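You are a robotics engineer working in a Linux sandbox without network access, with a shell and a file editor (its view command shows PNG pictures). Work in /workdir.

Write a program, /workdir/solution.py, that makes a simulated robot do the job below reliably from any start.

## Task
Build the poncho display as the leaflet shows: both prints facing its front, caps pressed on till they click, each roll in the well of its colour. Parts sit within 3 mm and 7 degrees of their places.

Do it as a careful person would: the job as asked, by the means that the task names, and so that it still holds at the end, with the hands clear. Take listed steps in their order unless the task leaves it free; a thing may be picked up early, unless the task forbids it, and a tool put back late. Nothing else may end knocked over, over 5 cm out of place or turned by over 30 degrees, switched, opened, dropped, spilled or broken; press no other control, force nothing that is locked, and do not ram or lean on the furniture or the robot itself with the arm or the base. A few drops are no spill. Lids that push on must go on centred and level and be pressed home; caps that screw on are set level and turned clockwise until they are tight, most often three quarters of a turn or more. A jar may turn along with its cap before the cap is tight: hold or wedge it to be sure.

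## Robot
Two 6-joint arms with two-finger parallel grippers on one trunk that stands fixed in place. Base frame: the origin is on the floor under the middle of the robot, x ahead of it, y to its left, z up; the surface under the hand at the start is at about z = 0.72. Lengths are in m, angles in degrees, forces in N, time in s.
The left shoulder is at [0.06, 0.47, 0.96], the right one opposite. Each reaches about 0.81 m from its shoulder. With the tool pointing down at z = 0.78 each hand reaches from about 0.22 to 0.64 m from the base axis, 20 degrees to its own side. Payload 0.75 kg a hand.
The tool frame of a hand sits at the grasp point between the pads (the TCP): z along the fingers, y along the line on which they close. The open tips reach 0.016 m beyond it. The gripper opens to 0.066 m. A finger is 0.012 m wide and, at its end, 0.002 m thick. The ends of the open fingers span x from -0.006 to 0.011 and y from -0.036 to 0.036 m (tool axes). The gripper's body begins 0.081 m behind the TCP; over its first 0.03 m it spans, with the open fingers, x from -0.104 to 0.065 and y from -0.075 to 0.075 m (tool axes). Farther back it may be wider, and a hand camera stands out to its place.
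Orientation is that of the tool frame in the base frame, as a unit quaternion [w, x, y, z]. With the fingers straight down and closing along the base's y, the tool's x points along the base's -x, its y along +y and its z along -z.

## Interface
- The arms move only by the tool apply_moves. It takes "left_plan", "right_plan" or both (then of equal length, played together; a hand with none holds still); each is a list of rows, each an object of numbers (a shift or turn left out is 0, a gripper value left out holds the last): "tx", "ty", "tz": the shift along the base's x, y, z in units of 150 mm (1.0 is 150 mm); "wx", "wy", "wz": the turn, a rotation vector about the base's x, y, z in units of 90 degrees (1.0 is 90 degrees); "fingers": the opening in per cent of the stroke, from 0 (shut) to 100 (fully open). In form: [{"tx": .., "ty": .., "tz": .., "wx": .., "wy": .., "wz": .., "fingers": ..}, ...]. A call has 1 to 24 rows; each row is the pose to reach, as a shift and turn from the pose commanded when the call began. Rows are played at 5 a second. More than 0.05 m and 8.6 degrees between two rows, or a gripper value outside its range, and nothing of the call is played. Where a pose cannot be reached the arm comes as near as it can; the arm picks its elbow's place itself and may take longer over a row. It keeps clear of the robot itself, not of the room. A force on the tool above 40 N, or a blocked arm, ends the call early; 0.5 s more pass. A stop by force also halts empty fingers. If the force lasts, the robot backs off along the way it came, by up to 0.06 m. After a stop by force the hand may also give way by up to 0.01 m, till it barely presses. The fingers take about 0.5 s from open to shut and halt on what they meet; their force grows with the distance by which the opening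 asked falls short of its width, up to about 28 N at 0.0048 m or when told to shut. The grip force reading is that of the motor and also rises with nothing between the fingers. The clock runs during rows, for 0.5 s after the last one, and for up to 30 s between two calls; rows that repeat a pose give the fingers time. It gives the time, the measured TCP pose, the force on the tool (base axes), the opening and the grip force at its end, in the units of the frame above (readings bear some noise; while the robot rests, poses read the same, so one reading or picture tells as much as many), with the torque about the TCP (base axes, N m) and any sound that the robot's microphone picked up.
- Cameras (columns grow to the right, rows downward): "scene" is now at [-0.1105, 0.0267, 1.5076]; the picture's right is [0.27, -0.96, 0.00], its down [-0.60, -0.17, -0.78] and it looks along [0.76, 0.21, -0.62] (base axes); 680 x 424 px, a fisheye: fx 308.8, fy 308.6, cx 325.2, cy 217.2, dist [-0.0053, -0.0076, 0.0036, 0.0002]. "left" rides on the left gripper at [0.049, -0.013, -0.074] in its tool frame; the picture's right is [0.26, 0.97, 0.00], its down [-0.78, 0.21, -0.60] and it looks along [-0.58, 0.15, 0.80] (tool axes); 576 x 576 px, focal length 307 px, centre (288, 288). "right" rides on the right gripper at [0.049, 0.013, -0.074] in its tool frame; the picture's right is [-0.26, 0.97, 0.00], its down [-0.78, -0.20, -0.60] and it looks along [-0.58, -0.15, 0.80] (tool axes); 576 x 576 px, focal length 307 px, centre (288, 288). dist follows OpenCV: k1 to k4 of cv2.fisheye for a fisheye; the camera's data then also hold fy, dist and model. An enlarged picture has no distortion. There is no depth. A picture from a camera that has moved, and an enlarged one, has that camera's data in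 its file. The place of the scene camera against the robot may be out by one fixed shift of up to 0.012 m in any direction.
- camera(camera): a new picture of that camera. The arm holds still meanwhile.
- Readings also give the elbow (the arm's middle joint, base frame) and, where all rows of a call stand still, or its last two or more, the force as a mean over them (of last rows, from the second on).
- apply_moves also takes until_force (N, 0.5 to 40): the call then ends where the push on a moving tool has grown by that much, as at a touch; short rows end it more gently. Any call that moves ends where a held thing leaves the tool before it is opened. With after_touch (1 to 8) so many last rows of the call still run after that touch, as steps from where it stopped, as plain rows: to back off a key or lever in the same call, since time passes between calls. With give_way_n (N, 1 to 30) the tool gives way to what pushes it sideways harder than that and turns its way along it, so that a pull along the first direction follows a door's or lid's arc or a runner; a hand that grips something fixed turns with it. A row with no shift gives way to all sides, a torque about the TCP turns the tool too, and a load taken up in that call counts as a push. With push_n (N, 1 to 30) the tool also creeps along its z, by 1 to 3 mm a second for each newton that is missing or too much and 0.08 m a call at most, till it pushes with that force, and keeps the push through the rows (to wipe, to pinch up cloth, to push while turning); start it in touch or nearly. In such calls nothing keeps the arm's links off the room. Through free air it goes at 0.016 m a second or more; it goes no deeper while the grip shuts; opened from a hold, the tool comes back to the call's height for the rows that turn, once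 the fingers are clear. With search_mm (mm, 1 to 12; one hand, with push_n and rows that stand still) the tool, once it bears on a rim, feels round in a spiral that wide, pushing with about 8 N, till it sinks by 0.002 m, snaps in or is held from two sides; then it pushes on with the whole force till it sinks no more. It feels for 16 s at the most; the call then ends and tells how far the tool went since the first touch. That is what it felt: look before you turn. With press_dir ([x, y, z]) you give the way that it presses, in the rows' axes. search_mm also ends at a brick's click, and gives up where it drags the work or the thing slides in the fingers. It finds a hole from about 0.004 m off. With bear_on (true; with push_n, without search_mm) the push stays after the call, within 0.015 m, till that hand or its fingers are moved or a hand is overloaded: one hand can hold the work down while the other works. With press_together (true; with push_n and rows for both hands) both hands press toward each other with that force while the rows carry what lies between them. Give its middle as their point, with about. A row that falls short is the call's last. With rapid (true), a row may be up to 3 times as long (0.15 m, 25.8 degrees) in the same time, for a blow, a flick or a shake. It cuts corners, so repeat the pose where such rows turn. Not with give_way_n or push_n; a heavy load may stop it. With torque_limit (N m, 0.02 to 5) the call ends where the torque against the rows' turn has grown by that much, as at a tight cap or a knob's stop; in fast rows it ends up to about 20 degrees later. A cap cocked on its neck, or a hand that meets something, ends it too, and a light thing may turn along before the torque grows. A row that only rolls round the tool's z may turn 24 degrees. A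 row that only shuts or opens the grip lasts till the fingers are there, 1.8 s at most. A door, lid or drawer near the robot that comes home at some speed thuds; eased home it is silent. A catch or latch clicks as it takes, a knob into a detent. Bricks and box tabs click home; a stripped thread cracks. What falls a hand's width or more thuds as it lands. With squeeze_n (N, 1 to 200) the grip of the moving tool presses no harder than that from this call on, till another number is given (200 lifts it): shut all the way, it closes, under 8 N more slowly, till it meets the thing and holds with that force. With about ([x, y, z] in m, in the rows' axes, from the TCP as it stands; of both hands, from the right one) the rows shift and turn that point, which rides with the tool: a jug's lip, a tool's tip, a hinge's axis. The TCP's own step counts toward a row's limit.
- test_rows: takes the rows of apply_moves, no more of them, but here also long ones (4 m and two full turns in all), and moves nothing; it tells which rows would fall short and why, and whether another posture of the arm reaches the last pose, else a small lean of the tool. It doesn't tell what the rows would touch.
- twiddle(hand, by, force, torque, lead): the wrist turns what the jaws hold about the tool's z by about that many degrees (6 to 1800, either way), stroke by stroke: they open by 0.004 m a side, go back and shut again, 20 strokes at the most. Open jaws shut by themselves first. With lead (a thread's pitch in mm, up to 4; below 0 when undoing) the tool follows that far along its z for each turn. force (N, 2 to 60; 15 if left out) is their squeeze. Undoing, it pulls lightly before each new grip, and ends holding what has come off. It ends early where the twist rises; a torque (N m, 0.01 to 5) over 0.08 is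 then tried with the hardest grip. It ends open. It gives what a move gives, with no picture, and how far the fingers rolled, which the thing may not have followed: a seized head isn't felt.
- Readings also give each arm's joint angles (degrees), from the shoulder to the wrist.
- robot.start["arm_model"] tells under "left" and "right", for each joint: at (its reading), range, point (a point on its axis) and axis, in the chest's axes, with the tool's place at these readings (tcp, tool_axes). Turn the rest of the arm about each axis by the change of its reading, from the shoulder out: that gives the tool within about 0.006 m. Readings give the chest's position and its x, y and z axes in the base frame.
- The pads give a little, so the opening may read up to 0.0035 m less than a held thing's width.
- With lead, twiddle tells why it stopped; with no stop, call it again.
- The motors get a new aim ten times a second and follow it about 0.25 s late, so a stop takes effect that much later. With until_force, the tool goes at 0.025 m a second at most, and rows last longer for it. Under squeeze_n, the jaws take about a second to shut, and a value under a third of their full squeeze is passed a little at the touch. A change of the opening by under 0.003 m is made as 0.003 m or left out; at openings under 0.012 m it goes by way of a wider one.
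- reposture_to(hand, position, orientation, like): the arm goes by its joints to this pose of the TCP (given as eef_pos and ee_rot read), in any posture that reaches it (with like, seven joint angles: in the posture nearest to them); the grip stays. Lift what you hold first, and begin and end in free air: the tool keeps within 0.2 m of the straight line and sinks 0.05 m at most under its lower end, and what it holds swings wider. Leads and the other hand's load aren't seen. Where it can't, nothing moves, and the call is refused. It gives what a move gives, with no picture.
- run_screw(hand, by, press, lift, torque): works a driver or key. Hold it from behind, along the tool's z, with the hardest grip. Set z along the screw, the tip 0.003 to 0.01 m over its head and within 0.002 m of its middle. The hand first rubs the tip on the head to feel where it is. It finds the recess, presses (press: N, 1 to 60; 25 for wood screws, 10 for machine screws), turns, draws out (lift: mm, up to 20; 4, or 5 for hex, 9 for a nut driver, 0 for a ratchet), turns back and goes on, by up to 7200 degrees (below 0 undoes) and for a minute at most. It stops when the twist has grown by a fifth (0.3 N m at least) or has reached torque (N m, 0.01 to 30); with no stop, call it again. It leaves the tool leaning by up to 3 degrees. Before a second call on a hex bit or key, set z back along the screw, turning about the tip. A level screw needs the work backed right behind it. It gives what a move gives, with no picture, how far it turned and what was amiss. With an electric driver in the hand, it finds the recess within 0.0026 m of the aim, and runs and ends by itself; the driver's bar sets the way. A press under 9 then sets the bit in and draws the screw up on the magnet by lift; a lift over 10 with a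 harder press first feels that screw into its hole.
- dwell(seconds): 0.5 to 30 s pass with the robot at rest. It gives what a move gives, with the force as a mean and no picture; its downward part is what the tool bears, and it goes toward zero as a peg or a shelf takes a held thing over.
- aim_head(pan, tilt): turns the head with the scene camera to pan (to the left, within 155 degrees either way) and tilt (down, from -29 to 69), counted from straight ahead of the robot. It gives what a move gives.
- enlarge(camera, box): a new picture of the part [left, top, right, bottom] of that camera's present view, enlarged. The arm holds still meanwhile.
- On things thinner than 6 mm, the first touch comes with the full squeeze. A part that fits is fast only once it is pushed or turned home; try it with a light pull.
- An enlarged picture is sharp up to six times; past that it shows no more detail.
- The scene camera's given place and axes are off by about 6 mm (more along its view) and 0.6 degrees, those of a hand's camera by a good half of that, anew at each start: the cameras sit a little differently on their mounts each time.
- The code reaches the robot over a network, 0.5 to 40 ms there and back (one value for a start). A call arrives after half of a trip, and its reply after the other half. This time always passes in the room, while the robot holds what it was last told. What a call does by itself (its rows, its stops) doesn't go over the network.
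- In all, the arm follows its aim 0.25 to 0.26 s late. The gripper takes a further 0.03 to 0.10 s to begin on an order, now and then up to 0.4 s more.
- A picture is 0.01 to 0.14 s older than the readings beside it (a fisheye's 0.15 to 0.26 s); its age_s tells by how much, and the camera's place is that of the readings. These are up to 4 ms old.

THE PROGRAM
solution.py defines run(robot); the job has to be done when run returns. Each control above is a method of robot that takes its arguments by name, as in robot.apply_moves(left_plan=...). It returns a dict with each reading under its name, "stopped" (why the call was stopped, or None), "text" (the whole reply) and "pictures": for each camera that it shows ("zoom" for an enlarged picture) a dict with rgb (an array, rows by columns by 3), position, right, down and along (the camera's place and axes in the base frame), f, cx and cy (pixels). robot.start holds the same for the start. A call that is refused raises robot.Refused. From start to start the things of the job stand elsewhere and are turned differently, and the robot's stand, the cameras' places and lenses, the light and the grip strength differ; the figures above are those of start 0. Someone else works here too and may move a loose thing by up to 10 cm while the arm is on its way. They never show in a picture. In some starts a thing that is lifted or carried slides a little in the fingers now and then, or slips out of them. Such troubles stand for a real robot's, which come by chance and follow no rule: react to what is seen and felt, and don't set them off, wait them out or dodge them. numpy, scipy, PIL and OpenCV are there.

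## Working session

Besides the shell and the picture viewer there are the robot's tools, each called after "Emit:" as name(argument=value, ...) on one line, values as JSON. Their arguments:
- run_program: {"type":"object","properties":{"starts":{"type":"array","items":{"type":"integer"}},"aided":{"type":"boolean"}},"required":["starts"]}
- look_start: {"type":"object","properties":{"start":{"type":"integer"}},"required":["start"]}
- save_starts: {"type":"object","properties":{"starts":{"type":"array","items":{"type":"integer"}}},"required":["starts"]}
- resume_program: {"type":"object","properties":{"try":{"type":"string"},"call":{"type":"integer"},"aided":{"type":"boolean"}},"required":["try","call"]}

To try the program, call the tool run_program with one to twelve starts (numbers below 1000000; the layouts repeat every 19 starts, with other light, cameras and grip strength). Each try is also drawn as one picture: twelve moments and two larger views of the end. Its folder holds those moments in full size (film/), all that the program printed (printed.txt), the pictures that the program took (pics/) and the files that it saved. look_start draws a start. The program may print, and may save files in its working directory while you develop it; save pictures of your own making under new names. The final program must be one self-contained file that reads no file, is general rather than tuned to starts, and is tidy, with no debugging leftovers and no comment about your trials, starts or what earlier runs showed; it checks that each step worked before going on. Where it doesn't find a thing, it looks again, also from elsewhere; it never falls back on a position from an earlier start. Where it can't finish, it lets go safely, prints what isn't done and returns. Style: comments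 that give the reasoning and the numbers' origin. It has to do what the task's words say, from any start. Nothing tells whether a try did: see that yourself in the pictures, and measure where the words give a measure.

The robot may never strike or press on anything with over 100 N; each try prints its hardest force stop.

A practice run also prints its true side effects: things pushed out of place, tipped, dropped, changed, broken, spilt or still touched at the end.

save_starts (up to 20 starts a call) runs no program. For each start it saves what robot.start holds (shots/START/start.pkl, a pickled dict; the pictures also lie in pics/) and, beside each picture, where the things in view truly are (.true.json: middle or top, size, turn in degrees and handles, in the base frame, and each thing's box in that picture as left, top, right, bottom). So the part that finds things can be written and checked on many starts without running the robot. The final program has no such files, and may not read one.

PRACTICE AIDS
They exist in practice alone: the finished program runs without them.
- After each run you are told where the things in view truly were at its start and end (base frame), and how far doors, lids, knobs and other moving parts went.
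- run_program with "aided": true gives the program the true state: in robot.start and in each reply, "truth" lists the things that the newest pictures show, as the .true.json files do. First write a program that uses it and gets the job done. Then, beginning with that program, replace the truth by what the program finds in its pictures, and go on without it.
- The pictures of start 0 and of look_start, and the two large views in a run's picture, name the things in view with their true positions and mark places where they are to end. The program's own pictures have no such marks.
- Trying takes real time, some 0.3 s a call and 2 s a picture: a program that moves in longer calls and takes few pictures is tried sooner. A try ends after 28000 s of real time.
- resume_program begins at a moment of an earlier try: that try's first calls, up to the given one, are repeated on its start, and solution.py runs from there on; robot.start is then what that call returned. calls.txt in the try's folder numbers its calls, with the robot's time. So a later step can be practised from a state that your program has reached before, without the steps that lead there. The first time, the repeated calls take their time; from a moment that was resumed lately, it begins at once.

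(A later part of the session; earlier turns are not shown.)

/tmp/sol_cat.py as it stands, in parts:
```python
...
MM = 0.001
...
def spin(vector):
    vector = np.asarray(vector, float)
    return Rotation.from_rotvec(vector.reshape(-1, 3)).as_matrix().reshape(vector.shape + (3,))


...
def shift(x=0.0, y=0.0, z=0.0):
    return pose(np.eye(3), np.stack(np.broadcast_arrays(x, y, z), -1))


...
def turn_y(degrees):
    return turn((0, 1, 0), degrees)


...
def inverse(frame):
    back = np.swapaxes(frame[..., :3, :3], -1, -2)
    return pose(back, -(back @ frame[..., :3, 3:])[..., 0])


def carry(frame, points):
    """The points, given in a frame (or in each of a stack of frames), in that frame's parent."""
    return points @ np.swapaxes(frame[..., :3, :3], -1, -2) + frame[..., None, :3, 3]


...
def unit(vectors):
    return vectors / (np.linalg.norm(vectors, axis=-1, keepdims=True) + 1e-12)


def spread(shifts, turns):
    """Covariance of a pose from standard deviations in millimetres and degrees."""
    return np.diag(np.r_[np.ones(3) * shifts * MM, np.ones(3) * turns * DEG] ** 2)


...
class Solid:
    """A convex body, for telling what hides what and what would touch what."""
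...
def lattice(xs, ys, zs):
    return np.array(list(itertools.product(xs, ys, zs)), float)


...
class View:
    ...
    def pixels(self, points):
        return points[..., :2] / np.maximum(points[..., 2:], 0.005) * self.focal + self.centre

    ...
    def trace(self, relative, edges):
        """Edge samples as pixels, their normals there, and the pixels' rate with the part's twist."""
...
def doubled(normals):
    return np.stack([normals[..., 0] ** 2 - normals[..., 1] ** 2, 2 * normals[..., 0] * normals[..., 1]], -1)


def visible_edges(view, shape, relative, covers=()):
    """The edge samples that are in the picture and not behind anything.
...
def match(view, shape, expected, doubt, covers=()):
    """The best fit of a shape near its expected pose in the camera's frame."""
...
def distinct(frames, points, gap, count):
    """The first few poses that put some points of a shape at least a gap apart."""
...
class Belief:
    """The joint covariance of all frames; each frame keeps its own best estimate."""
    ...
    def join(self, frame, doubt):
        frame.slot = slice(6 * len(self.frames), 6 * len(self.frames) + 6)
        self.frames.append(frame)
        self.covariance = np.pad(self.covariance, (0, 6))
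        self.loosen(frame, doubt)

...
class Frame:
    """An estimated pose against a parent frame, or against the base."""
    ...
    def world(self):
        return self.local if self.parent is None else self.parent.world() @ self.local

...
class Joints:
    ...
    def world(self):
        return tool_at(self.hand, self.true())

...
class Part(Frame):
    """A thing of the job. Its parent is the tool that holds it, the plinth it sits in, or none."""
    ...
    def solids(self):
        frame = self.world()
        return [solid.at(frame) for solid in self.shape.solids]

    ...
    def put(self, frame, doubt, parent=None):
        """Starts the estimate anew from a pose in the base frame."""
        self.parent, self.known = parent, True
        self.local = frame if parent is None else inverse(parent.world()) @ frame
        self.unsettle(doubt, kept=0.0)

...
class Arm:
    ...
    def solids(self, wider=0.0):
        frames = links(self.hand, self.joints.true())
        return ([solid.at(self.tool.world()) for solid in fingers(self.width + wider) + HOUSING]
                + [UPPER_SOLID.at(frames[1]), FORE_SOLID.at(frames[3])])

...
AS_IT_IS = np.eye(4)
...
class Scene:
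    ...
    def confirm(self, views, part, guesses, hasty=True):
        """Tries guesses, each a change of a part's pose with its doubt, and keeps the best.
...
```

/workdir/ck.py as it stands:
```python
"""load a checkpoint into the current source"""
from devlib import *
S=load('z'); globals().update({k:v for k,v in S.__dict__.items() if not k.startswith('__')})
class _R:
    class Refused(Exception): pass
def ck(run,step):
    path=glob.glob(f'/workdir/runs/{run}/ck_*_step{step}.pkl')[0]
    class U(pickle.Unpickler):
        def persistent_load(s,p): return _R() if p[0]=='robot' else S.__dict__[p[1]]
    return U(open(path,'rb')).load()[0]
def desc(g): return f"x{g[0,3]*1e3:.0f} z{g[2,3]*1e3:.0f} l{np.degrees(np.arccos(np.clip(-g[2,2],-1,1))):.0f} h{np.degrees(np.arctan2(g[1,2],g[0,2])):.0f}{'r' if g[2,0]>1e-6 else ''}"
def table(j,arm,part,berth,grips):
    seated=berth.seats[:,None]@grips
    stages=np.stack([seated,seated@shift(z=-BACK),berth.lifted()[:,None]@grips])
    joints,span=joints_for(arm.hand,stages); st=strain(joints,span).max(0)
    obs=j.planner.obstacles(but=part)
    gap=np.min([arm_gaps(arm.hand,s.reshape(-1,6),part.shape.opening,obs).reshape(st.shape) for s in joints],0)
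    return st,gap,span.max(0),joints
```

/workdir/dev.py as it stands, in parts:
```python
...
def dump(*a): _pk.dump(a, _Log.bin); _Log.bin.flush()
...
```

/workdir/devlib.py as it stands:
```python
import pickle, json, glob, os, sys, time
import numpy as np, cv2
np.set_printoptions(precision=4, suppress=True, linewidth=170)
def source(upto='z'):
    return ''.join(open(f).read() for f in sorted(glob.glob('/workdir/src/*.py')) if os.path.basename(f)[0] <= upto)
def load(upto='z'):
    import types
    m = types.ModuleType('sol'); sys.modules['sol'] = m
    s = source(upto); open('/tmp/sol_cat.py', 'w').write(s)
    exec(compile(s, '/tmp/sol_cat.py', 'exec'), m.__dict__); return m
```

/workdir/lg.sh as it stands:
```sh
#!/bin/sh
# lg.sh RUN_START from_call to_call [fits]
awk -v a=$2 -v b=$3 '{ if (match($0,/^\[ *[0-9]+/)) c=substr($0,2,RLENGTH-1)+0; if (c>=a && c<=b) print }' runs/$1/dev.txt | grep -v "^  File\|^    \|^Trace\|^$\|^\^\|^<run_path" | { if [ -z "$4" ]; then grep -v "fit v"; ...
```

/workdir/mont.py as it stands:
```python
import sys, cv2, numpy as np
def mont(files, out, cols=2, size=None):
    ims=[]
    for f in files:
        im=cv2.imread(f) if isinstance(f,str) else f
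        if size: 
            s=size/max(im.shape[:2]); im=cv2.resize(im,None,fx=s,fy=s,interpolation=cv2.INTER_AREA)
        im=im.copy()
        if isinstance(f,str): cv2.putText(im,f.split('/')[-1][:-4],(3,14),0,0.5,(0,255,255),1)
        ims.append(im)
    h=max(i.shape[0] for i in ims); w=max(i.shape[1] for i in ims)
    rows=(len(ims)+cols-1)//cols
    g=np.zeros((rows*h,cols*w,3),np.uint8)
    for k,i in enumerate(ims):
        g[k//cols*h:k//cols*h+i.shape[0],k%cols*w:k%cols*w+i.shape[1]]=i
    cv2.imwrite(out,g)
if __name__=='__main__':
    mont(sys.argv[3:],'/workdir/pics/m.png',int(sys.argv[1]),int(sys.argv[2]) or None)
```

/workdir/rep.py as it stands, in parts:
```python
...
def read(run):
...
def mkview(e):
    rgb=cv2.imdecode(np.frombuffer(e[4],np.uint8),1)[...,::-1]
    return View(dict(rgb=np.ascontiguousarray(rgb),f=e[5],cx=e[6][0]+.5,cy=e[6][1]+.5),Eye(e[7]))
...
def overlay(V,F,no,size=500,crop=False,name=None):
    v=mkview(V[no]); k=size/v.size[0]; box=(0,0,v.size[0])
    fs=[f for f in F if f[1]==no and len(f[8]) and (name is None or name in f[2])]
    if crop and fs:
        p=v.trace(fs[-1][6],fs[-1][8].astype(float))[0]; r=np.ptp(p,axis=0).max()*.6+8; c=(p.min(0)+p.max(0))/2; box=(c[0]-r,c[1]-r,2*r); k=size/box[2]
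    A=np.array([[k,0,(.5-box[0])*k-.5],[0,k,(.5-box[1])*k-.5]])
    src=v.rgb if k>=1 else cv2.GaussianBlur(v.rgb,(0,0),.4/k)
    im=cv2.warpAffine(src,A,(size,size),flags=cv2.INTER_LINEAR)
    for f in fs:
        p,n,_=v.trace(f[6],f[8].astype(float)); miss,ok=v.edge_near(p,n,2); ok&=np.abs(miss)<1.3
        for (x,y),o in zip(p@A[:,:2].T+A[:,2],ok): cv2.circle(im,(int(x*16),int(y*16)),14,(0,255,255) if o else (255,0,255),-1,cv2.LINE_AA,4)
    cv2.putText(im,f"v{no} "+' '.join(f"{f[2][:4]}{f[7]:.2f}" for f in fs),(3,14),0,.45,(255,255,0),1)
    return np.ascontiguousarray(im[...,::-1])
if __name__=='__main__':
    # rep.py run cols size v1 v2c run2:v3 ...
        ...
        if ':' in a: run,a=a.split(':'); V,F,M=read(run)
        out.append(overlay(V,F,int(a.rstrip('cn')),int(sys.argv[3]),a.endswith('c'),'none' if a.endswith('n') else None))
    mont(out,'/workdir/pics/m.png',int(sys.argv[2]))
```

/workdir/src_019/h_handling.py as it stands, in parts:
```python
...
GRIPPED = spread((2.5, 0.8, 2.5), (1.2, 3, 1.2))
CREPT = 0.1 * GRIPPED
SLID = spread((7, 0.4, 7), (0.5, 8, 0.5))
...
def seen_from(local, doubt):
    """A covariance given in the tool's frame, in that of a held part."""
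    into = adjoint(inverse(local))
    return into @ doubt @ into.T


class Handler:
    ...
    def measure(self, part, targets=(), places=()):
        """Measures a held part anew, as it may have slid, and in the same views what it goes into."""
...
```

```bash
cd /workdir && ./lg.sh 019_start88 163 222 | grep -v "HEIGHT\|CONFIRM plinth" | cut -c1-130; echo; ./lg.sh 019_start94 163 186 | grep -v "HEIGHT\|CONFIRM plinth"| cut -c1-130
```

```text
[163 231s] CONFIRM post 27
[163 231s] CONFIRM post 27
[163 231s] SITS post True [-0.5 0. 0.8 -0.4 0.2 -0.6]
[163 231s] CHECKPOINT step6 cpu 49
[163 231s] STEP 7 fit_post [1]
[164 231s] SITS post False [-192.9 46.3 -20.7 0.2 -0.3 89.8]
[164 231s] LEG post cost 0.2 right home [x0 z70 lean60 head-90]
[165 238s] l move 6.9s to [0.279,0.411,1.094] err [-0.5 0.4 0.5] w=46.2 F=[6.8,-3.6,4.9]
[167 244s] r move 6.4s to [0.441,-0.402,0.824] err [0.2 -0.8 0.2] w=45.9 F=[-8.5,0.4,5.1]
[169 244s] CONFIRM post 110
[169 244s] CONFIRM post 109
[170 248s] r move 3.2s to [0.438,-0.359,0.8] err [-0.1 -0.7 0.6] w=45.9 F=[1.4,-1.1,3.4]
[171 249s] GRIP right 0 -> 21.1
[172 251s] r move 1.9s to [0.438,-0.359,0.83] err [0.1 0.1 0.1] w=20.8 F=[8.2,-0.9,-8.1]
[174 251s] CONFIRM post 26 grip [x0 z90 lean50 head-91] [73.2 -1.3 52.8]
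[176 260s] r move 9.7s to [0.493,-0.165,0.874] err [0.5 0. 0.2] w=20.8 F=[0.2,2.8,4.8]
[177 263s] r move 2.8s to [0.48,-0.152,0.868] err [-0.3 -0.4 0.3] w=20.8 F=[-4.3,-7.2,2.5]
[179 263s] CONFIRM post 18 grip [x1 z90 lean50 head-91] [73.3 -1.3 52.6]
[182 275s] r move 1.5s to [0.495,-0.164,0.872] err [-0.2 0.3 -1. ] w=20.8 F=[1.9,3.1,-7.9]
[183 277s] r move 2.8s to [0.48,-0.153,0.868] err [-0.3 -0.4 -0.9] w=20.8 F=[-6.1,-8.6,3.8]
[185 277s] CONFIRM post 5 grip [x-0 z88 lean53 head-89] [74.8 -3.7 46.8]
[186 280s] r move 2.3s to [0.48,-0.153,0.875] err [-0.2 -0. -1.7] w=20.8 F=[1.6,1.2,-8.2]
[187 282s] r move 2.0s to [0.482,-0.153,0.867] err [0.3 0.5 -0.1] w=20.8 F=[-1.0,2.8,3.5]
[189 282s] CONFIRM post 11 grip [x-0 z86 lean53 head-89] [73.9 -3.7 45.4]
[192 293s] r move 1.5s to [0.5,-0.166,0.868] err [-0.3 -1.4 -2.3] w=20.8 F=[0.3,0.7,-8.2]
[193 297s] r move 4.1s to [0.507,-0.154,0.863] err [-0.6 -0.1 -1.6] w=20.8 F=[0.2,0.8,2.6]
[195 297s] CONFIRM post 11 grip [x-1 z86 lean56 head-89] [75.5 -4.3 41.7]
[196 299s] r move 2.1s to [0.506,-0.154,0.869] err [0.1 -0.6 -1.9] w=20.8 F=[2.3,1.2,-8.1]
[197 301s] r move 1.9s to [0.507,-0.155,0.862] err [0.5 -0.8 -0.7] w=20.8 F=[0.5,1.5,3.9]
[199 301s] CONFIRM post 13 grip [x-0 z87 lean57 head-89] [76.8 -4.2 41.6]
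[202 312s] r move 1.5s to [0.501,-0.166,0.869] err [-0.9 -0.3 -2.3] w=20.8 F=[1.2,0.3,-8.5]
[203 317s] r move 4.3s to [0.507,-0.154,0.863] err [0.3 -0.4 0.1] w=20.8 F=[0.4,0.6,3.6]
[205 317s] CONFIRM post -7 grip [x-0 z87 lean57 head-89] [76.8 -4.2 41.6]
[205 317s] CONFIRM post 11 grip [x0 z96 lean103 head89 rolled] [-91.6 -1.9 -28.3]
[206 329s] r move 12.0s to [0.507,-0.154,0.872] err [-0.7 0.3 -1. ] w=20.8 F=[0.2,-0.7,-8.1]
[206 329s] TROUBLE tuck.hover + above) for above in (0.005,0)],free=False)
[207 330s] GRIP right 0 -> 20.8
[208 330s] r move 0.9s to [0.507,-0.154,0.871] err [0. -0. 0.5] w=20.8 F=[0.4,-0.6,-6.6]
[209 330s] SITS post False [21. -62.2 207.6 -149.4 4.7 8.5]
[209 330s] LEG post cost inf 
[209 330s] TROUBLE Traceback (most recent call last):
[210 332s] GRIP right 0 -> 20.8
[211 333s] r move 0.9s to [0.507,-0.154,0.872] err [-0.2 -0.1 0.3] w=20.8 F=[0.7,-0.9,-7.9]
[214 340s] r move 7.3s to [0.281,-0.185,0.78] err [0.4 0.3 0.9] w=21.1 F=[1.8,2.1,4.3]
[216 340s] CONFIRM post 13 grip [x0 z84 lean110 head90 rolled] [-78.6 -0.5 -29.7]
[217 343s] r move 3.0s to [0.278,-0.174,0.758] err [0.7 -0.8 -0.2] w=21.1 F=[-3.6,-8.9,4.3]
[218 344s] GRIP right 46 -> 45.9
[219 347s] r move 2.2s to [0.275,-0.158,0.806] err [1.4 0.5 0.3] w=45.9 F=[2.0,3.5,-7.8]
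[221 347s] CONFIRM post 36
[221 347s] CONFIRM post 38
[221 347s] SITS post False [73.1 231.7 -6.9 -62.3 -80.2 80. ]
[221 347s] LEG post cost 24.6 right rest [x0 z73 lean74 head90 rolled] -> [x0 z90 lean25 head-90]
[222 352s] r move 5.2s to [0.278,-0.176,0.8] err [1.2 -0.4 -0.8] w=45.9 F=[6.2,6.0,-5.2]

[163 220s] GRIP right 46 -> 45.8
[164 222s] r move 2.2s to [0.466,-0.038,0.849] err [-1.1 -0.8 -0.8] w=45.8 F=[13.6,9.4,-6.8]
[166 222s] CONFIRM post 74
[166 222s] CONFIRM post 72
[166 222s] LEG post cost 0.3 left home [x-0 z90 lean49 head90]
[167 228s] r move 5.9s to [0.279,-0.411,1.094] err [1.7 -1.4 -0.9] w=45.8 F=[7.0,3.1,4.9]
[168 232s] l move 4.8s to [0.468,0.038,0.872] err [1.4 0.4 0.6] w=46.1 F=[-4.6,3.2,3.5]
[170 232s] CONFIRM post 74
[170 232s] CONFIRM post 77
[171 236s] l move 3.1s to [0.467,-0.0,0.839] err [0.3 -0.1 0.2] w=46.1 F=[-11.7,9.7,3.4]
[172 237s] GRIP left 0 -> 20.9
[173 239s] l move 1.9s to [0.467,-0.0,0.869] err [-1.4 -0.6 -1.3] w=20.9 F=[0.9,-1.1,-8.5]
[175 239s] CONFIRM post 2 grip [x-0 z110 lean39 head90] [78. -0.6 78.4]
[177 246s] l move 7.6s to [0.541,0.064,0.893] err [1. -0.9 0.6] w=20.9 F=[-6.0,6.9,1.8]
[178 249s] l move 3.0s to [0.557,0.081,0.885] err [-1.7 1.1 -2.4] w=20.9 F=[-1.2,-0.2,2.2]
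[180 249s] CONFIRM post 54 grip [x0 z111 lean37 head89] [76.1 -0.6 81.3]
[181 251s] l move 2.1s to [0.555,0.082,0.89] err [-0. -0.5 -0.7] w=20.9 F=[1.8,-0.9,-8.0]
[182 253s] l move 1.7s to [0.558,0.08,0.885] err [-1.5 1.6 -3.3] w=20.9 F=[-6.0,5.7,2.3]
[184 253s] CONFIRM post 58 grip [x0 z111 lean37 head89] [75.8 -0.5 81.7]
```

```bash
cd /workdir && ./lg.sh 019_start88 174 216 f | grep "fit v" | grep post | awk '{print $1,$4,$5,$7,$8}' | awk '{k=$2; if (c[k]++<2) printf "%s; ", $0}'; echo
```

```text
[174 v68 s n=175 share=0.54; [174 v67 r n=74 share=0.36; [174 v68 s n=163 share=0.54; [174 v67 r n=55 share=0.84; [179 v69 r n=47 share=0.89; [179 v70 s n=0 share=0.00; [179 v69 r n=44 share=0.86; [179 v70 s n=0 share=0.00; [185 v71 r n=52 share=0.59; [185 v72 s n=0 share=0.00; [185 v71 r n=40 share=0.72; [185 v72 s n=0 share=0.00; [189 v73 r n=40 share=0.78; [189 v74 s n=0 share=0.00; [189 v73 r n=40 share=0.89; [189 v74 s n=0 share=0.00; [195 v75 r n=49 share=0.72; [195 v76 s n=7 share=0.00; [195 v75 r n=69 share=0.70; [195 v76 s n=9 share=0.00; [199 v77 r n=41 share=0.81; [199 v78 s n=0 share=0.00; [199 v77 r n=46 share=0.78; [199 v78 s n=5 share=0.00; [205 v79 r n=53 share=0.36; [205 v80 s n=0 share=0.00; [205 v79 r n=36 share=0.93; [205 v80 s n=0 share=0.00; [216 v84 s n=82 share=0.39; [216 v83 r n=38 share=0.73; [216 v84 s n=82 share=0.52; [216 v83 r n=42 share=0.78; 
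```

```bash
cd /workdir && python3 - <<'E'
import re
s=open('rep.py').read()
s=s.replace("    if crop and fs:","    if name=='best': fs=sorted([f for f in F if f[1]==no and len(f[8]) and 'plinth' not in f[2]],key=lambda f:len(f[8])*(f[7]-.5))[-1:]\n    if crop and fs:")
s=s.replace("a.rstrip('cn')","a.rstrip('cnb')").replace("'none' if a.endswith('n') else None","'none' if a.endswith('n') else 'best' if a.endswith('b') else None")
open('rep.py','w').write(s)
E
python3 rep.py 019_start88 4 400 67b 68b 69b 70b 71b 77b 79b 80b 83b 84b 85b 86b
```

```text
(no output)
```

View /workdir/pics/m.png

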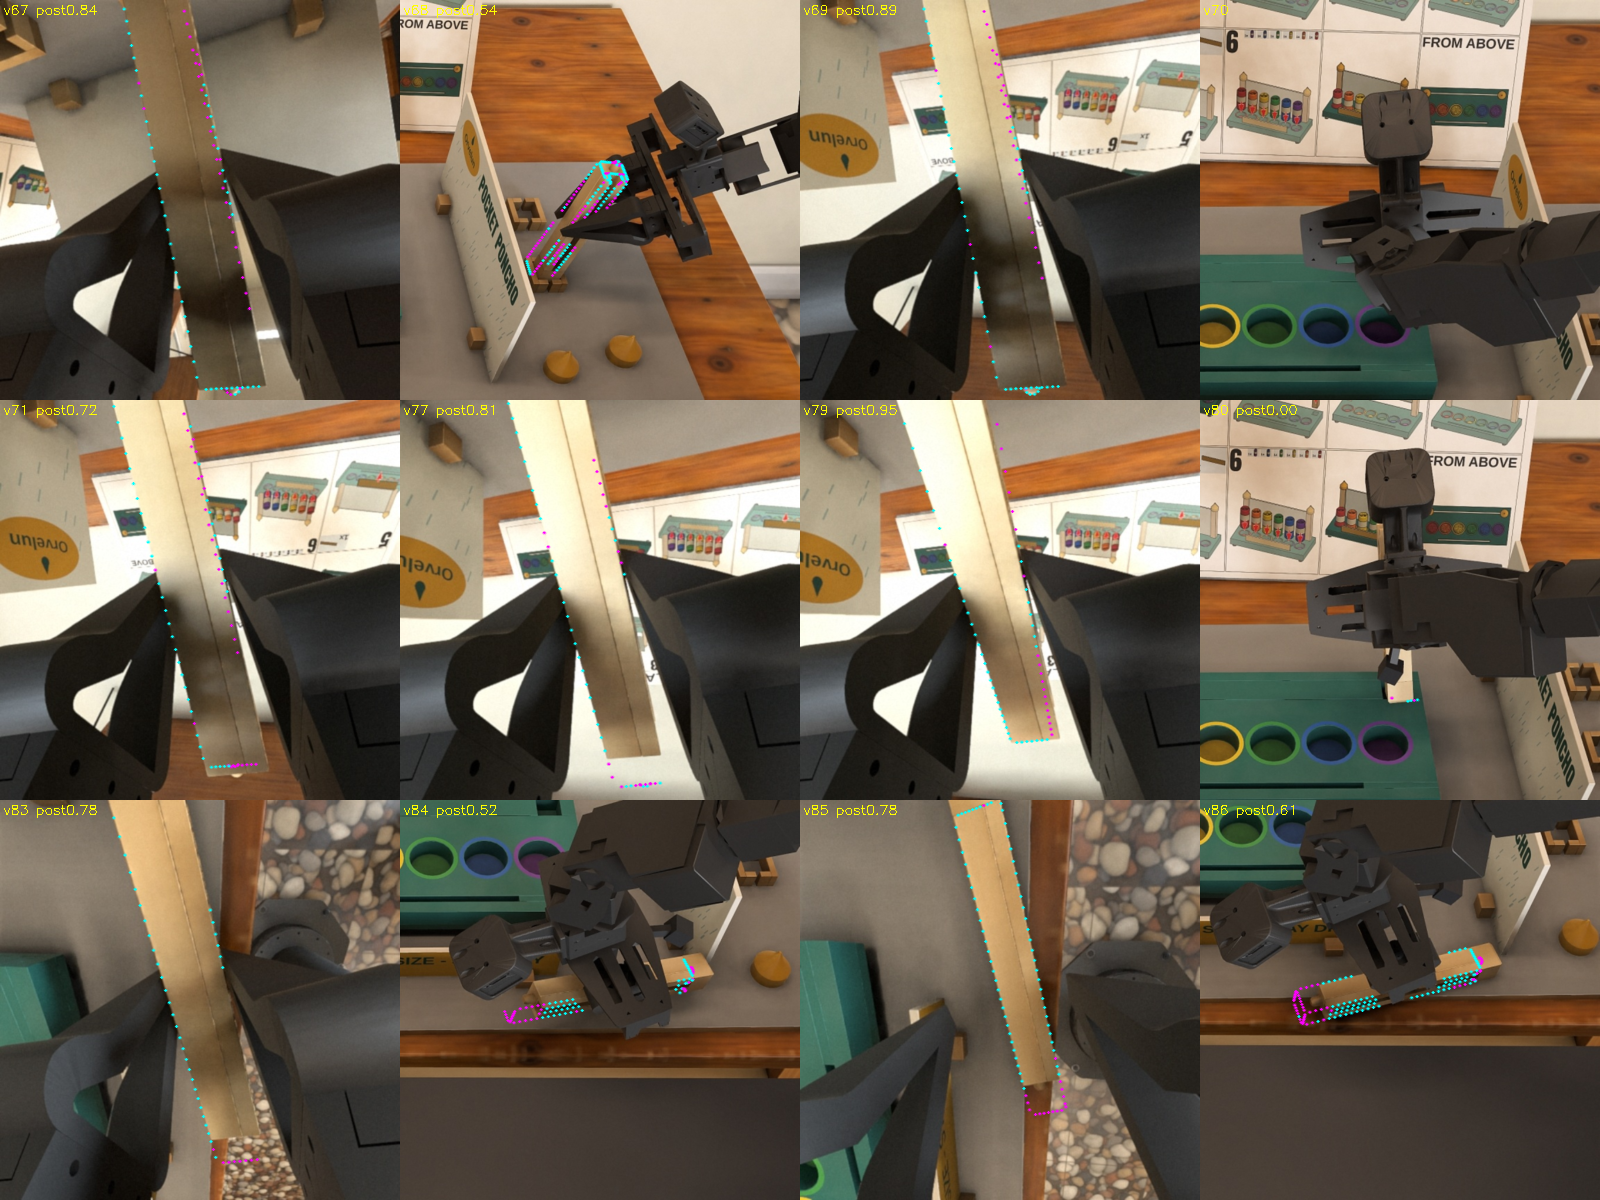

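```bash
cd /workdir && for d in runs/01[3-9]_*; do t=$(grep -v "^Not in place\|^The display" $d/printed.txt 2>/dev/null | sort | uniq -c | awk '{$1=$1"x"; print}' | cut -c1-75 | tr '\n' '|' | cut -c1-300); h=$(grep -o "heard: [a-z ]*" $d/dev.txt 2>/dev/null | sort | uniq -c | grep -v snap | tr '\n' ' '); [ -n "$t$h" ] && echo "$(basename $d): $t $h"; done
```

```text
013_start1: 1x post the jaws shut to 46 mm on the post| 
013_start13: 1x post the jaws shut to 47 mm on the post| 
013_start18: 1x post the post has left the fingers| 
013_start2: 1x def _desc(g): return f"x{g[0,3]*1e3:.0f} z{g[2,3]*1e3:.0f} lean{np.degre|2x cap the cap does not click|1x roll on the way: stopped in row 1 (left hand): the held thing left the t|1x solution.py:1958: RuntimeWarning: invalid value encountered in arccos| 
013_start5: 1x def _desc(g): return f"x{g[0,3]*1e3:.0f} z{g[2,3]*1e3:.0f} lean{np.degre|1x cap the cap does not click|1x cap the right wrist cannot follow a straight move|1x roll the plinth is no longer there|1x solution.py:1958: RuntimeWarning: invalid value encountered in arccos|       1 heard: thud 
014_start19: 1x fit_cap: stopped in row 3 (left hand): the held thing left the tool; the| 
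014_start22: 6x fit_cap: no hand can bring the cap to its place|1x fit_cap: stopped in row 5 (left hand): the held thing left the tool; the|5x read_wells: the colours of the wells cannot be told| 
014_start23: 1x fit_cap: stopped in row 5 (left hand): the held thing left the tool; the|1x fit_cap: stopped in row 5 (right hand): the held thing left the tool; th| 
014_start24: 1x fit_cap: stopped in row 4 (left hand): the held thing left the tool; the|1x fit_cap: stopped in row 5 (left hand): the held thing left the tool; the|1x fit_cap: stopped in row 5 (right hand): the held thing left the tool; th|1x fit_cap: the cap is not where it should be| 
014_start26: 1x fit_cap: stopped in row 3 (left hand): the held thing left the tool; the|1x fit_cap: stopped in row 5 (right hand): the held thing left the tool; th|1x fit_post: the post is not where it should be| 
014_start33: 6x fit_strip: no hand can bring the strip to its place| 
014_start35: 1x fit_cap: stopped in row 2 (right hand): the held thing left the tool; th| 
014_start37: 1x fit_cap: stopped in row 5 (right hand): the held thing left the tool; th|1x fit_cap: the cap does not click|1x fit_sign: the sign does not go in| 
015_start38: 12x fit_roll: no hand can bring the green roll to its place|1x place_plinth: no hand reaches the plinth| 
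015_start42: 12x fit_cap: no hand can bring the cap to its place| 
015_start46: 1x fit_post: no hand can bring the post to its place|1x fit_post: the post does not go in|3x fit_post: the post does not sit right|1x fit_post: there is no room to put down the post|12x withdraw: there is no room to put down the post| 
015_start52: 1x fit_roll: the left arm has no free way|1x fit_strip: the left hand stopped 30 mm short| 
015_start55: 6x survey: the board is not in view| 
018_start55: 12x fit_roll: the orange roll is not where it should be| 
018_start57: 1x fit_roll: the red roll has left the fingers|1x fit_roll: the red roll is not where it should be|1x fit_roll: the yellow roll is not where it should be| 
018_start60: 1x fit_cap: stopped in row 4 (right hand): the held thing left the tool; th| 
018_start61: 8x fit_roll: no hand can bring the orange roll to its place|4x fit_roll: the orange roll is not where it should be| 
018_start64: 1x fit_cap: the cap is not where it should be| 
018_start68: 1x fit_cap: stopped in row 4 (right hand): the held thing left the tool; th| 
018_start71: 2x fit_strip: the strip does not go in| 
019_start71: 1x fit_post: the post does not sit right|12x fit_strip: the left arm has no free way| 
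019_start79: 1x fit_cap: stopped in row 1 (right hand): the held thing left the tool; th| 
019_start80: 21x fit_post: no hand can bring the post to its place|1x fit_post: the left wrist cannot follow a straight move|2x fit_post: the post is not where it should be|       1 heard: thud 
019_start87: 1x fit_cap: the cap is not where it should be| 
019_start88: 1x fit_post: no hand can bring the post to its place|1x fit_post: the right wrist cannot follow a straight move| 
019_start90: 12x fit_strip: the left arm has no free way| 
```

```bash
cd /workdir && cat devlib.py && cat /tmp/ed.py && cat > held_data.py <<'E'
"""collects all measure() calls of earlier runs: views, believed poses, covers"""
from ck import *
import re
from rep import read
out=[]
for run in sorted(glob.glob('/workdir/runs/01[89]_*')):
    name=run.split('/')[-1]
    V,F,M=read(name)
    try: j=ck(name,6)
    except Exception: continue
    eye={a.hand:a.eye.local for a in j.scene.arms}
    vs=[]; seen=set()
    for l in open(run+'/dev.txt'):
        m=re.search(r'fit v(\d+) ',l)
        if m: vs.append(int(m[1])); continue
        m=re.match(r'\[ *(\d+).*CONFIRM (.*?) (-?\d+) grip (.*)',l)
        if m and vs:
            nos=sorted(set(vs[-4:]))
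            if len(nos)==2 and nos[0] not in seen:
                seen.add(nos[0])
                fits=[[f for f in F if f[1]==n and f[2]==m[2]] for n in nos]
                hand=V[nos[0]][2]
                if hand in eye and all(len(f)>=2 for f in fits):
                    out.append(dict(run=name,call=int(m[1]),part=m[2],shape=fits[0][0][3],ev=int(m[3]),text=m[4],eye=eye[hand],views=[V[n][:8] for n in nos],
                        fits=[[(f[4],f[6],f[7],len(f[8])) for f in fs[:2]] for fs in fits],covers=[fs[0][9] for fs in fits],first=vs[-4]))
        if 'CONFIRM' in l: vs=[]
pickle.dump(out,open('/tmp/held.pkl','wb')); print(len(out))
import collections; print(collections.Counter(o['shape'] for o in out))
E
python3 held_data.py
```

```text
import pickle, json, glob, os, sys, time
import numpy as np, cv2
np.set_printoptions(precision=4, suppress=True, linewidth=170)
def source(upto='z'):
    return ''.join(open(f).read() for f in sorted(glob.glob('/workdir/src/*.py')) if os.path.basename(f)[0] <= upto)
def load(upto='z'):
    import types
    m = types.ModuleType('sol'); sys.modules['sol'] = m
    s = source(upto); open('/tmp/sol_cat.py', 'w').write(s)
    exec(compile(s, '/tmp/sol_cat.py', 'exec'), m.__dict__); return m
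import sys
def sub(f, old, new, count=1):
    p=f'/workdir/src/{f}'; import glob; p=glob.glob(p+'*')[0]
    s=open(p).read()
    assert s.count(old)>=1, (f, old[:60])
    assert count==0 or s.count(old)==count, (f, s.count(old), old[:60])
    open(p,'w').write(s.replace(old,new))
def between_(f, start, end, new):
    import glob; p=glob.glob(f'/workdir/src/{f}*')[0]; s=open(p).read()
    assert s.count(start)==1,(f,start,s.count(start))
    a=s.index(start); b=s.index(end,a) if end else len(s)
    open(p,'w').write(s[:a]+new+s[b:])
1082
Counter({'ROLL': 452, 'POST': 207, 'CAP': 170, 'STRIP': 144, 'SIGN': 109})
```

```bash
cd /workdir && cat > held.py <<'E'
from ck import *
from rep import mkview
D=pickle.load(open('/tmp/held.pkl','rb'))
def build(c,noise=0,rng=None):
    sc=object.__new__(Scene); b=sc.belief=Belief()
    tool=Frame(b,np.eye(4),spread(.5,.1)); eye=Frame(b,c['eye'],spread(.3,.1),tool)
    part=Part(b,c['part'],S.__dict__[c['shape']],'wood'); local=c['eye']@c['fits'][0][0][0]
    part.put(local,seen_from(local,.3*GRIPPED),tool)
    head=Frame(b,local@inverse(c['fits'][1][0][0]),spread(.3,.01))
    views=[]
    for e,fr in zip(c['views'],(eye,head)): v=mkview(e); v.eye=fr; views.append(v)
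    cov={v:[(Solid(a.astype(float),p.astype(float)),g) for a,p,g in cs] for v,cs in zip(views,c['covers'])}
    sc.covers=lambda v,p: cov[v]
    return sc,part,views
def old(sc,views,part):
    local=part.local
    return sc.confirm(views,part,[(AS_IT_IS,seen_from(local,d)) for d in (CREPT,SLID)],hasty=False)
def foot(part):
    c=part.shape.solids[0].corners; return carry(part.local,c[c[:,2]<MM])
def err(part,f):
    g=foot(part)
    return np.linalg.norm(g.mean(0)-f.mean(0))*1e3 if part.shape.outline else np.linalg.norm(g-f,axis=1).max()*1e3
def perturb(part,rng,size=.02,deg=10):
    down=-part.local[:3,2]*(1,0,1); a=rng.normal()*.3; d=unit(down); d=spin([0,a,0])@d
    part.local=inverse(shift(*(d*size*rng.uniform(.5,1.1)))@turn_y(rng.choice([-1,1])*deg*rng.uniform(.3,1.1)))@part.local
if __name__=='__main__':
    rng=np.random.default_rng(0)
    for shape in ('POST','ROLL','SIGN','STRIP','CAP'):
        cs=[c for c in D if c['shape']==shape and c['run'] not in('019_start80','019_start88')]; res=[]
        for c in cs[::len(cs)//24]:
            sc,part,views=build(c); ev=old(sc,views,part); f=foot(part)
            sc,part,views=build(c); perturb(part,rng,.008 if shape in('CAP','STRIP') else .02); ev2=old(sc,views,part); res.append((ev,ev2,err(part,f)))
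        print(shape,' '.join(f'{a:.0f}/{b:.0f}:{e:.0f}' for a,b,e in res),flush=True)
E
time python3 held.py
```

```text
POST 53/53:0 0/0:27 52/51:1 83/4:19 30/29:1 45/47:0 61/52:1 54/15:17 57/59:0 43/46:0 15/13:13 0/0:23 14/15:17 0/13:19 86/-29:19 18/-3:15 19/18:16 91/88:0 52/49:1 89/42:4 93/23:11 30/29:0 82/3:18 28/22:14 57/55:0
ROLL 72/9:25 30/-22:24 54/54:0 55/55:0 29/30:0 56/56:0 74/56:1 68/69:0 47/45:12 47/48:0 45/10:28 52/52:0 47/28:3 59/58:0 76/72:0 37/37:0 55/54:0 66/24:11 69/70:0 64/-3:22 33/33:0 60/60:0 41/14:17 70/69:0 60/39:1
SIGN 158/82:22 157/156:0 153/154:0 116/34:1 155/155:0 158/158:0 155/83:15 123/126:0 170/168:1 169/169:0 144/142:0 150/-71:58 131/129:2 159/-25:35 132/127:1 78/-18:50 146/143:1 152/-55:35 126/129:1 127/97:2 139/67:26 162/43:11 148/-31:48 180/52:15 120/116:1 177/102:4 137/-28:35
STRIP 93/93:0 80/24:3 108/108:3 77/72:3 95/91:1 90/88:1 52/52:2 76/13:20 55/55:2 49/49:0 67/65:6 35/36:5 89/90:0 74/70:2 89/89:0 84/63:5 102/100:2 81/82:0 102/104:2 99/99:0 52/52:0 89/86:3 56/55:3 77/77:0 60/60:1 97/93:1 63/63:0 107/106:1
CAP 34/34:0 30/33:0 27/28:0 27/30:1 22/19:0 26/26:0 21/20:1 21/22:1 21/19:1 45/45:0 36/36:0 23/24:0 19/17:0 34/35:0 27/26:0 30/31:0 24/24:0 27/27:0 18/18:0 27/27:0 24/21:1 31/32:0 14/14:1 23/24:0 31/28:1 37/34:0 36/36:0
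real	3m42.773s
user	3m42.261s
sys	0m0.616s
```

```bash
cd /workdir && cat > held2.py <<'E'
from held import *
P=dict(mm=1.0,bias=.0,count=4,step=2,astep=2)
def slid(self,views,part,angles):
    st=P['step']; steps=np.arange(-8,9,st)*MM
    fine=(shift(*lattice(steps,[0],steps).T)[:,None]@turn_y(np.arange(-4,5,P['astep']))).reshape(-1,4,4)
    found=[]
    covers={v:self.covers(v,part) for v in views}
    for x,z,angle in itertools.product((-.018,0,.018),(-.018,0,.018),angles):
        locals_=shift(x,0,z)@fine@turn_y(angle)@part.local
        score=np.zeros(len(fine))
        for view in views:
            tool=inverse(view.eye.world())@part.parent.world()
            relative=tool@locals_[len(fine)//2]
            edges=visible_edges(view,part.shape,relative,covers[view])
            if len(edges)<12: continue
            n=len(edges); edges=edges[::n//100+1]
            blur=max(1.5,round(P['mm']*MM*view.focal/np.linalg.norm(tool[:3,3])))
            grain=view.read(view.grain(blur),view.pixels(carry((tool@locals_).astype(np.float32),edges[:,:3].astype(np.float32))))
            score+=n*(np.sqrt(blur)*(grain*doubled(view.trace(relative,edges)[1])).sum(-1).mean(1)-P['bias'])
        found+=[(score[k],locals_[k]) for k in np.argsort(-score)[:6]]
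    frames=[f for _,f in sorted(found,key=lambda e:-e[0])]
    return distinct(frames,part.shape.coloured,.004,P['count'])
def rank(sc,views,part,f):
    keep=part.local; c=P['count']; P['count']=12; gs=slid(sc,views,part,(-10,0,10)); P['count']=c; es=[]
    for g in gs: part.local=g; es.append(err(part,f))
    part.local=keep; ok=[k for k,e in enumerate(es) if e<5]
    return ok[0] if ok else 99
if __name__=='__main__':
    import multiprocessing as mp
    shapes=sys.argv[1].split(','); sets=eval(sys.argv[2])
    def job(a):
        shape,k=a; cv2.setNumThreads(1)
        cs=[c for c in D if c['shape']==shape and c['run'] not in('019_start80','019_start88')]; c=cs[::len(cs)//24][k]
        sc,part,views=build(c); ev=old(sc,views,part); f=foot(part); r=[]
        if ev<=0: return None
        for s in sets:
            P.update(s); sc,part,_=build(c); 
            for v,w in zip(views,_): v.eye=w.eye
            cov={v:sc.covers(w,part) for v,w in zip(views,_)}; sc.covers=lambda v,p:cov[v]
            perturb(part,np.random.default_rng(k),.008 if shape in('CAP','STRIP') else .02); r.append(rank(sc,views,part,f))
        return r
    for shape in shapes:
        t=time.time()
        with mp.Pool(2) as p: R=np.array([r for r in p.map(job,[(shape,k) for k in range(24)]) if r])
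        for s,r in zip(sets,R.T): print(shape,s,' '.join(map(str,r)))
        print(round(time.time()-t),'s',flush=True)
E
export OMP_NUM_THREADS=1 OPENBLAS_NUM_THREADS=1; time python3 held2.py POST,ROLL,SIGN "[dict(mm=1,bias=0),dict(mm=1,bias=.25),dict(mm=.6,bias=.25),dict(mm=1.5,bias=.25)]"
```

```text
POST {'mm': 1, 'bias': 0} 0 0 0 0 0 0 0 0 0 5 10 0 0 0 0 0 0 0 0 0 11
POST {'mm': 1, 'bias': 0.25} 0 0 0 0 0 0 0 0 0 3 2 0 0 0 0 0 0 0 0 0 11
POST {'mm': 0.6, 'bias': 0.25} 0 0 0 0 0 0 0 0 0 2 2 0 0 0 0 0 0 0 0 0 99
POST {'mm': 1.5, 'bias': 0.25} 0 0 0 0 0 0 0 0 0 5 9 0 0 0 0 0 0 0 0 0 9
29 s
ROLL {'mm': 1, 'bias': 0} 0 0 0 0 2 0 0 0 99 0 0 0 0 0 0 0 0 0 0 0 0 0 2 0
ROLL {'mm': 1, 'bias': 0.25} 0 0 0 0 2 0 0 0 99 0 0 0 0 0 0 0 0 0 0 0 0 0 1 0
ROLL {'mm': 0.6, 'bias': 0.25} 0 0 0 0 2 0 0 0 99 0 0 0 0 0 0 0 0 0 0 0 0 0 0 0
ROLL {'mm': 1.5, 'bias': 0.25} 0 0 0 0 2 0 0 0 99 0 0 0 0 0 0 0 0 0 0 0 0 0 99 0
38 s
SIGN {'mm': 1, 'bias': 0} 0 0 0 0 0 0 0 0 0 0 0 0 0 0 0 0 0 0 0 0 99 0 0 0
SIGN {'mm': 1, 'bias': 0.25} 0 0 0 0 0 0 0 0 0 0 0 0 0 0 0 0 0 0 0 0 99 0 0 0
SIGN {'mm': 0.6, 'bias': 0.25} 0 0 0 0 0 0 0 0 0 0 0 0 0 0 0 0 0 0 0 0 99 0 0 0
SIGN {'mm': 1.5, 'bias': 0.25} 0 0 0 0 0 0 0 0 0 0 0 0 0 0 0 0 0 0 0 0 1 0 0 0
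32 s
real	1m42.037s
user	3m8.153s
sys	0m4.782s
```

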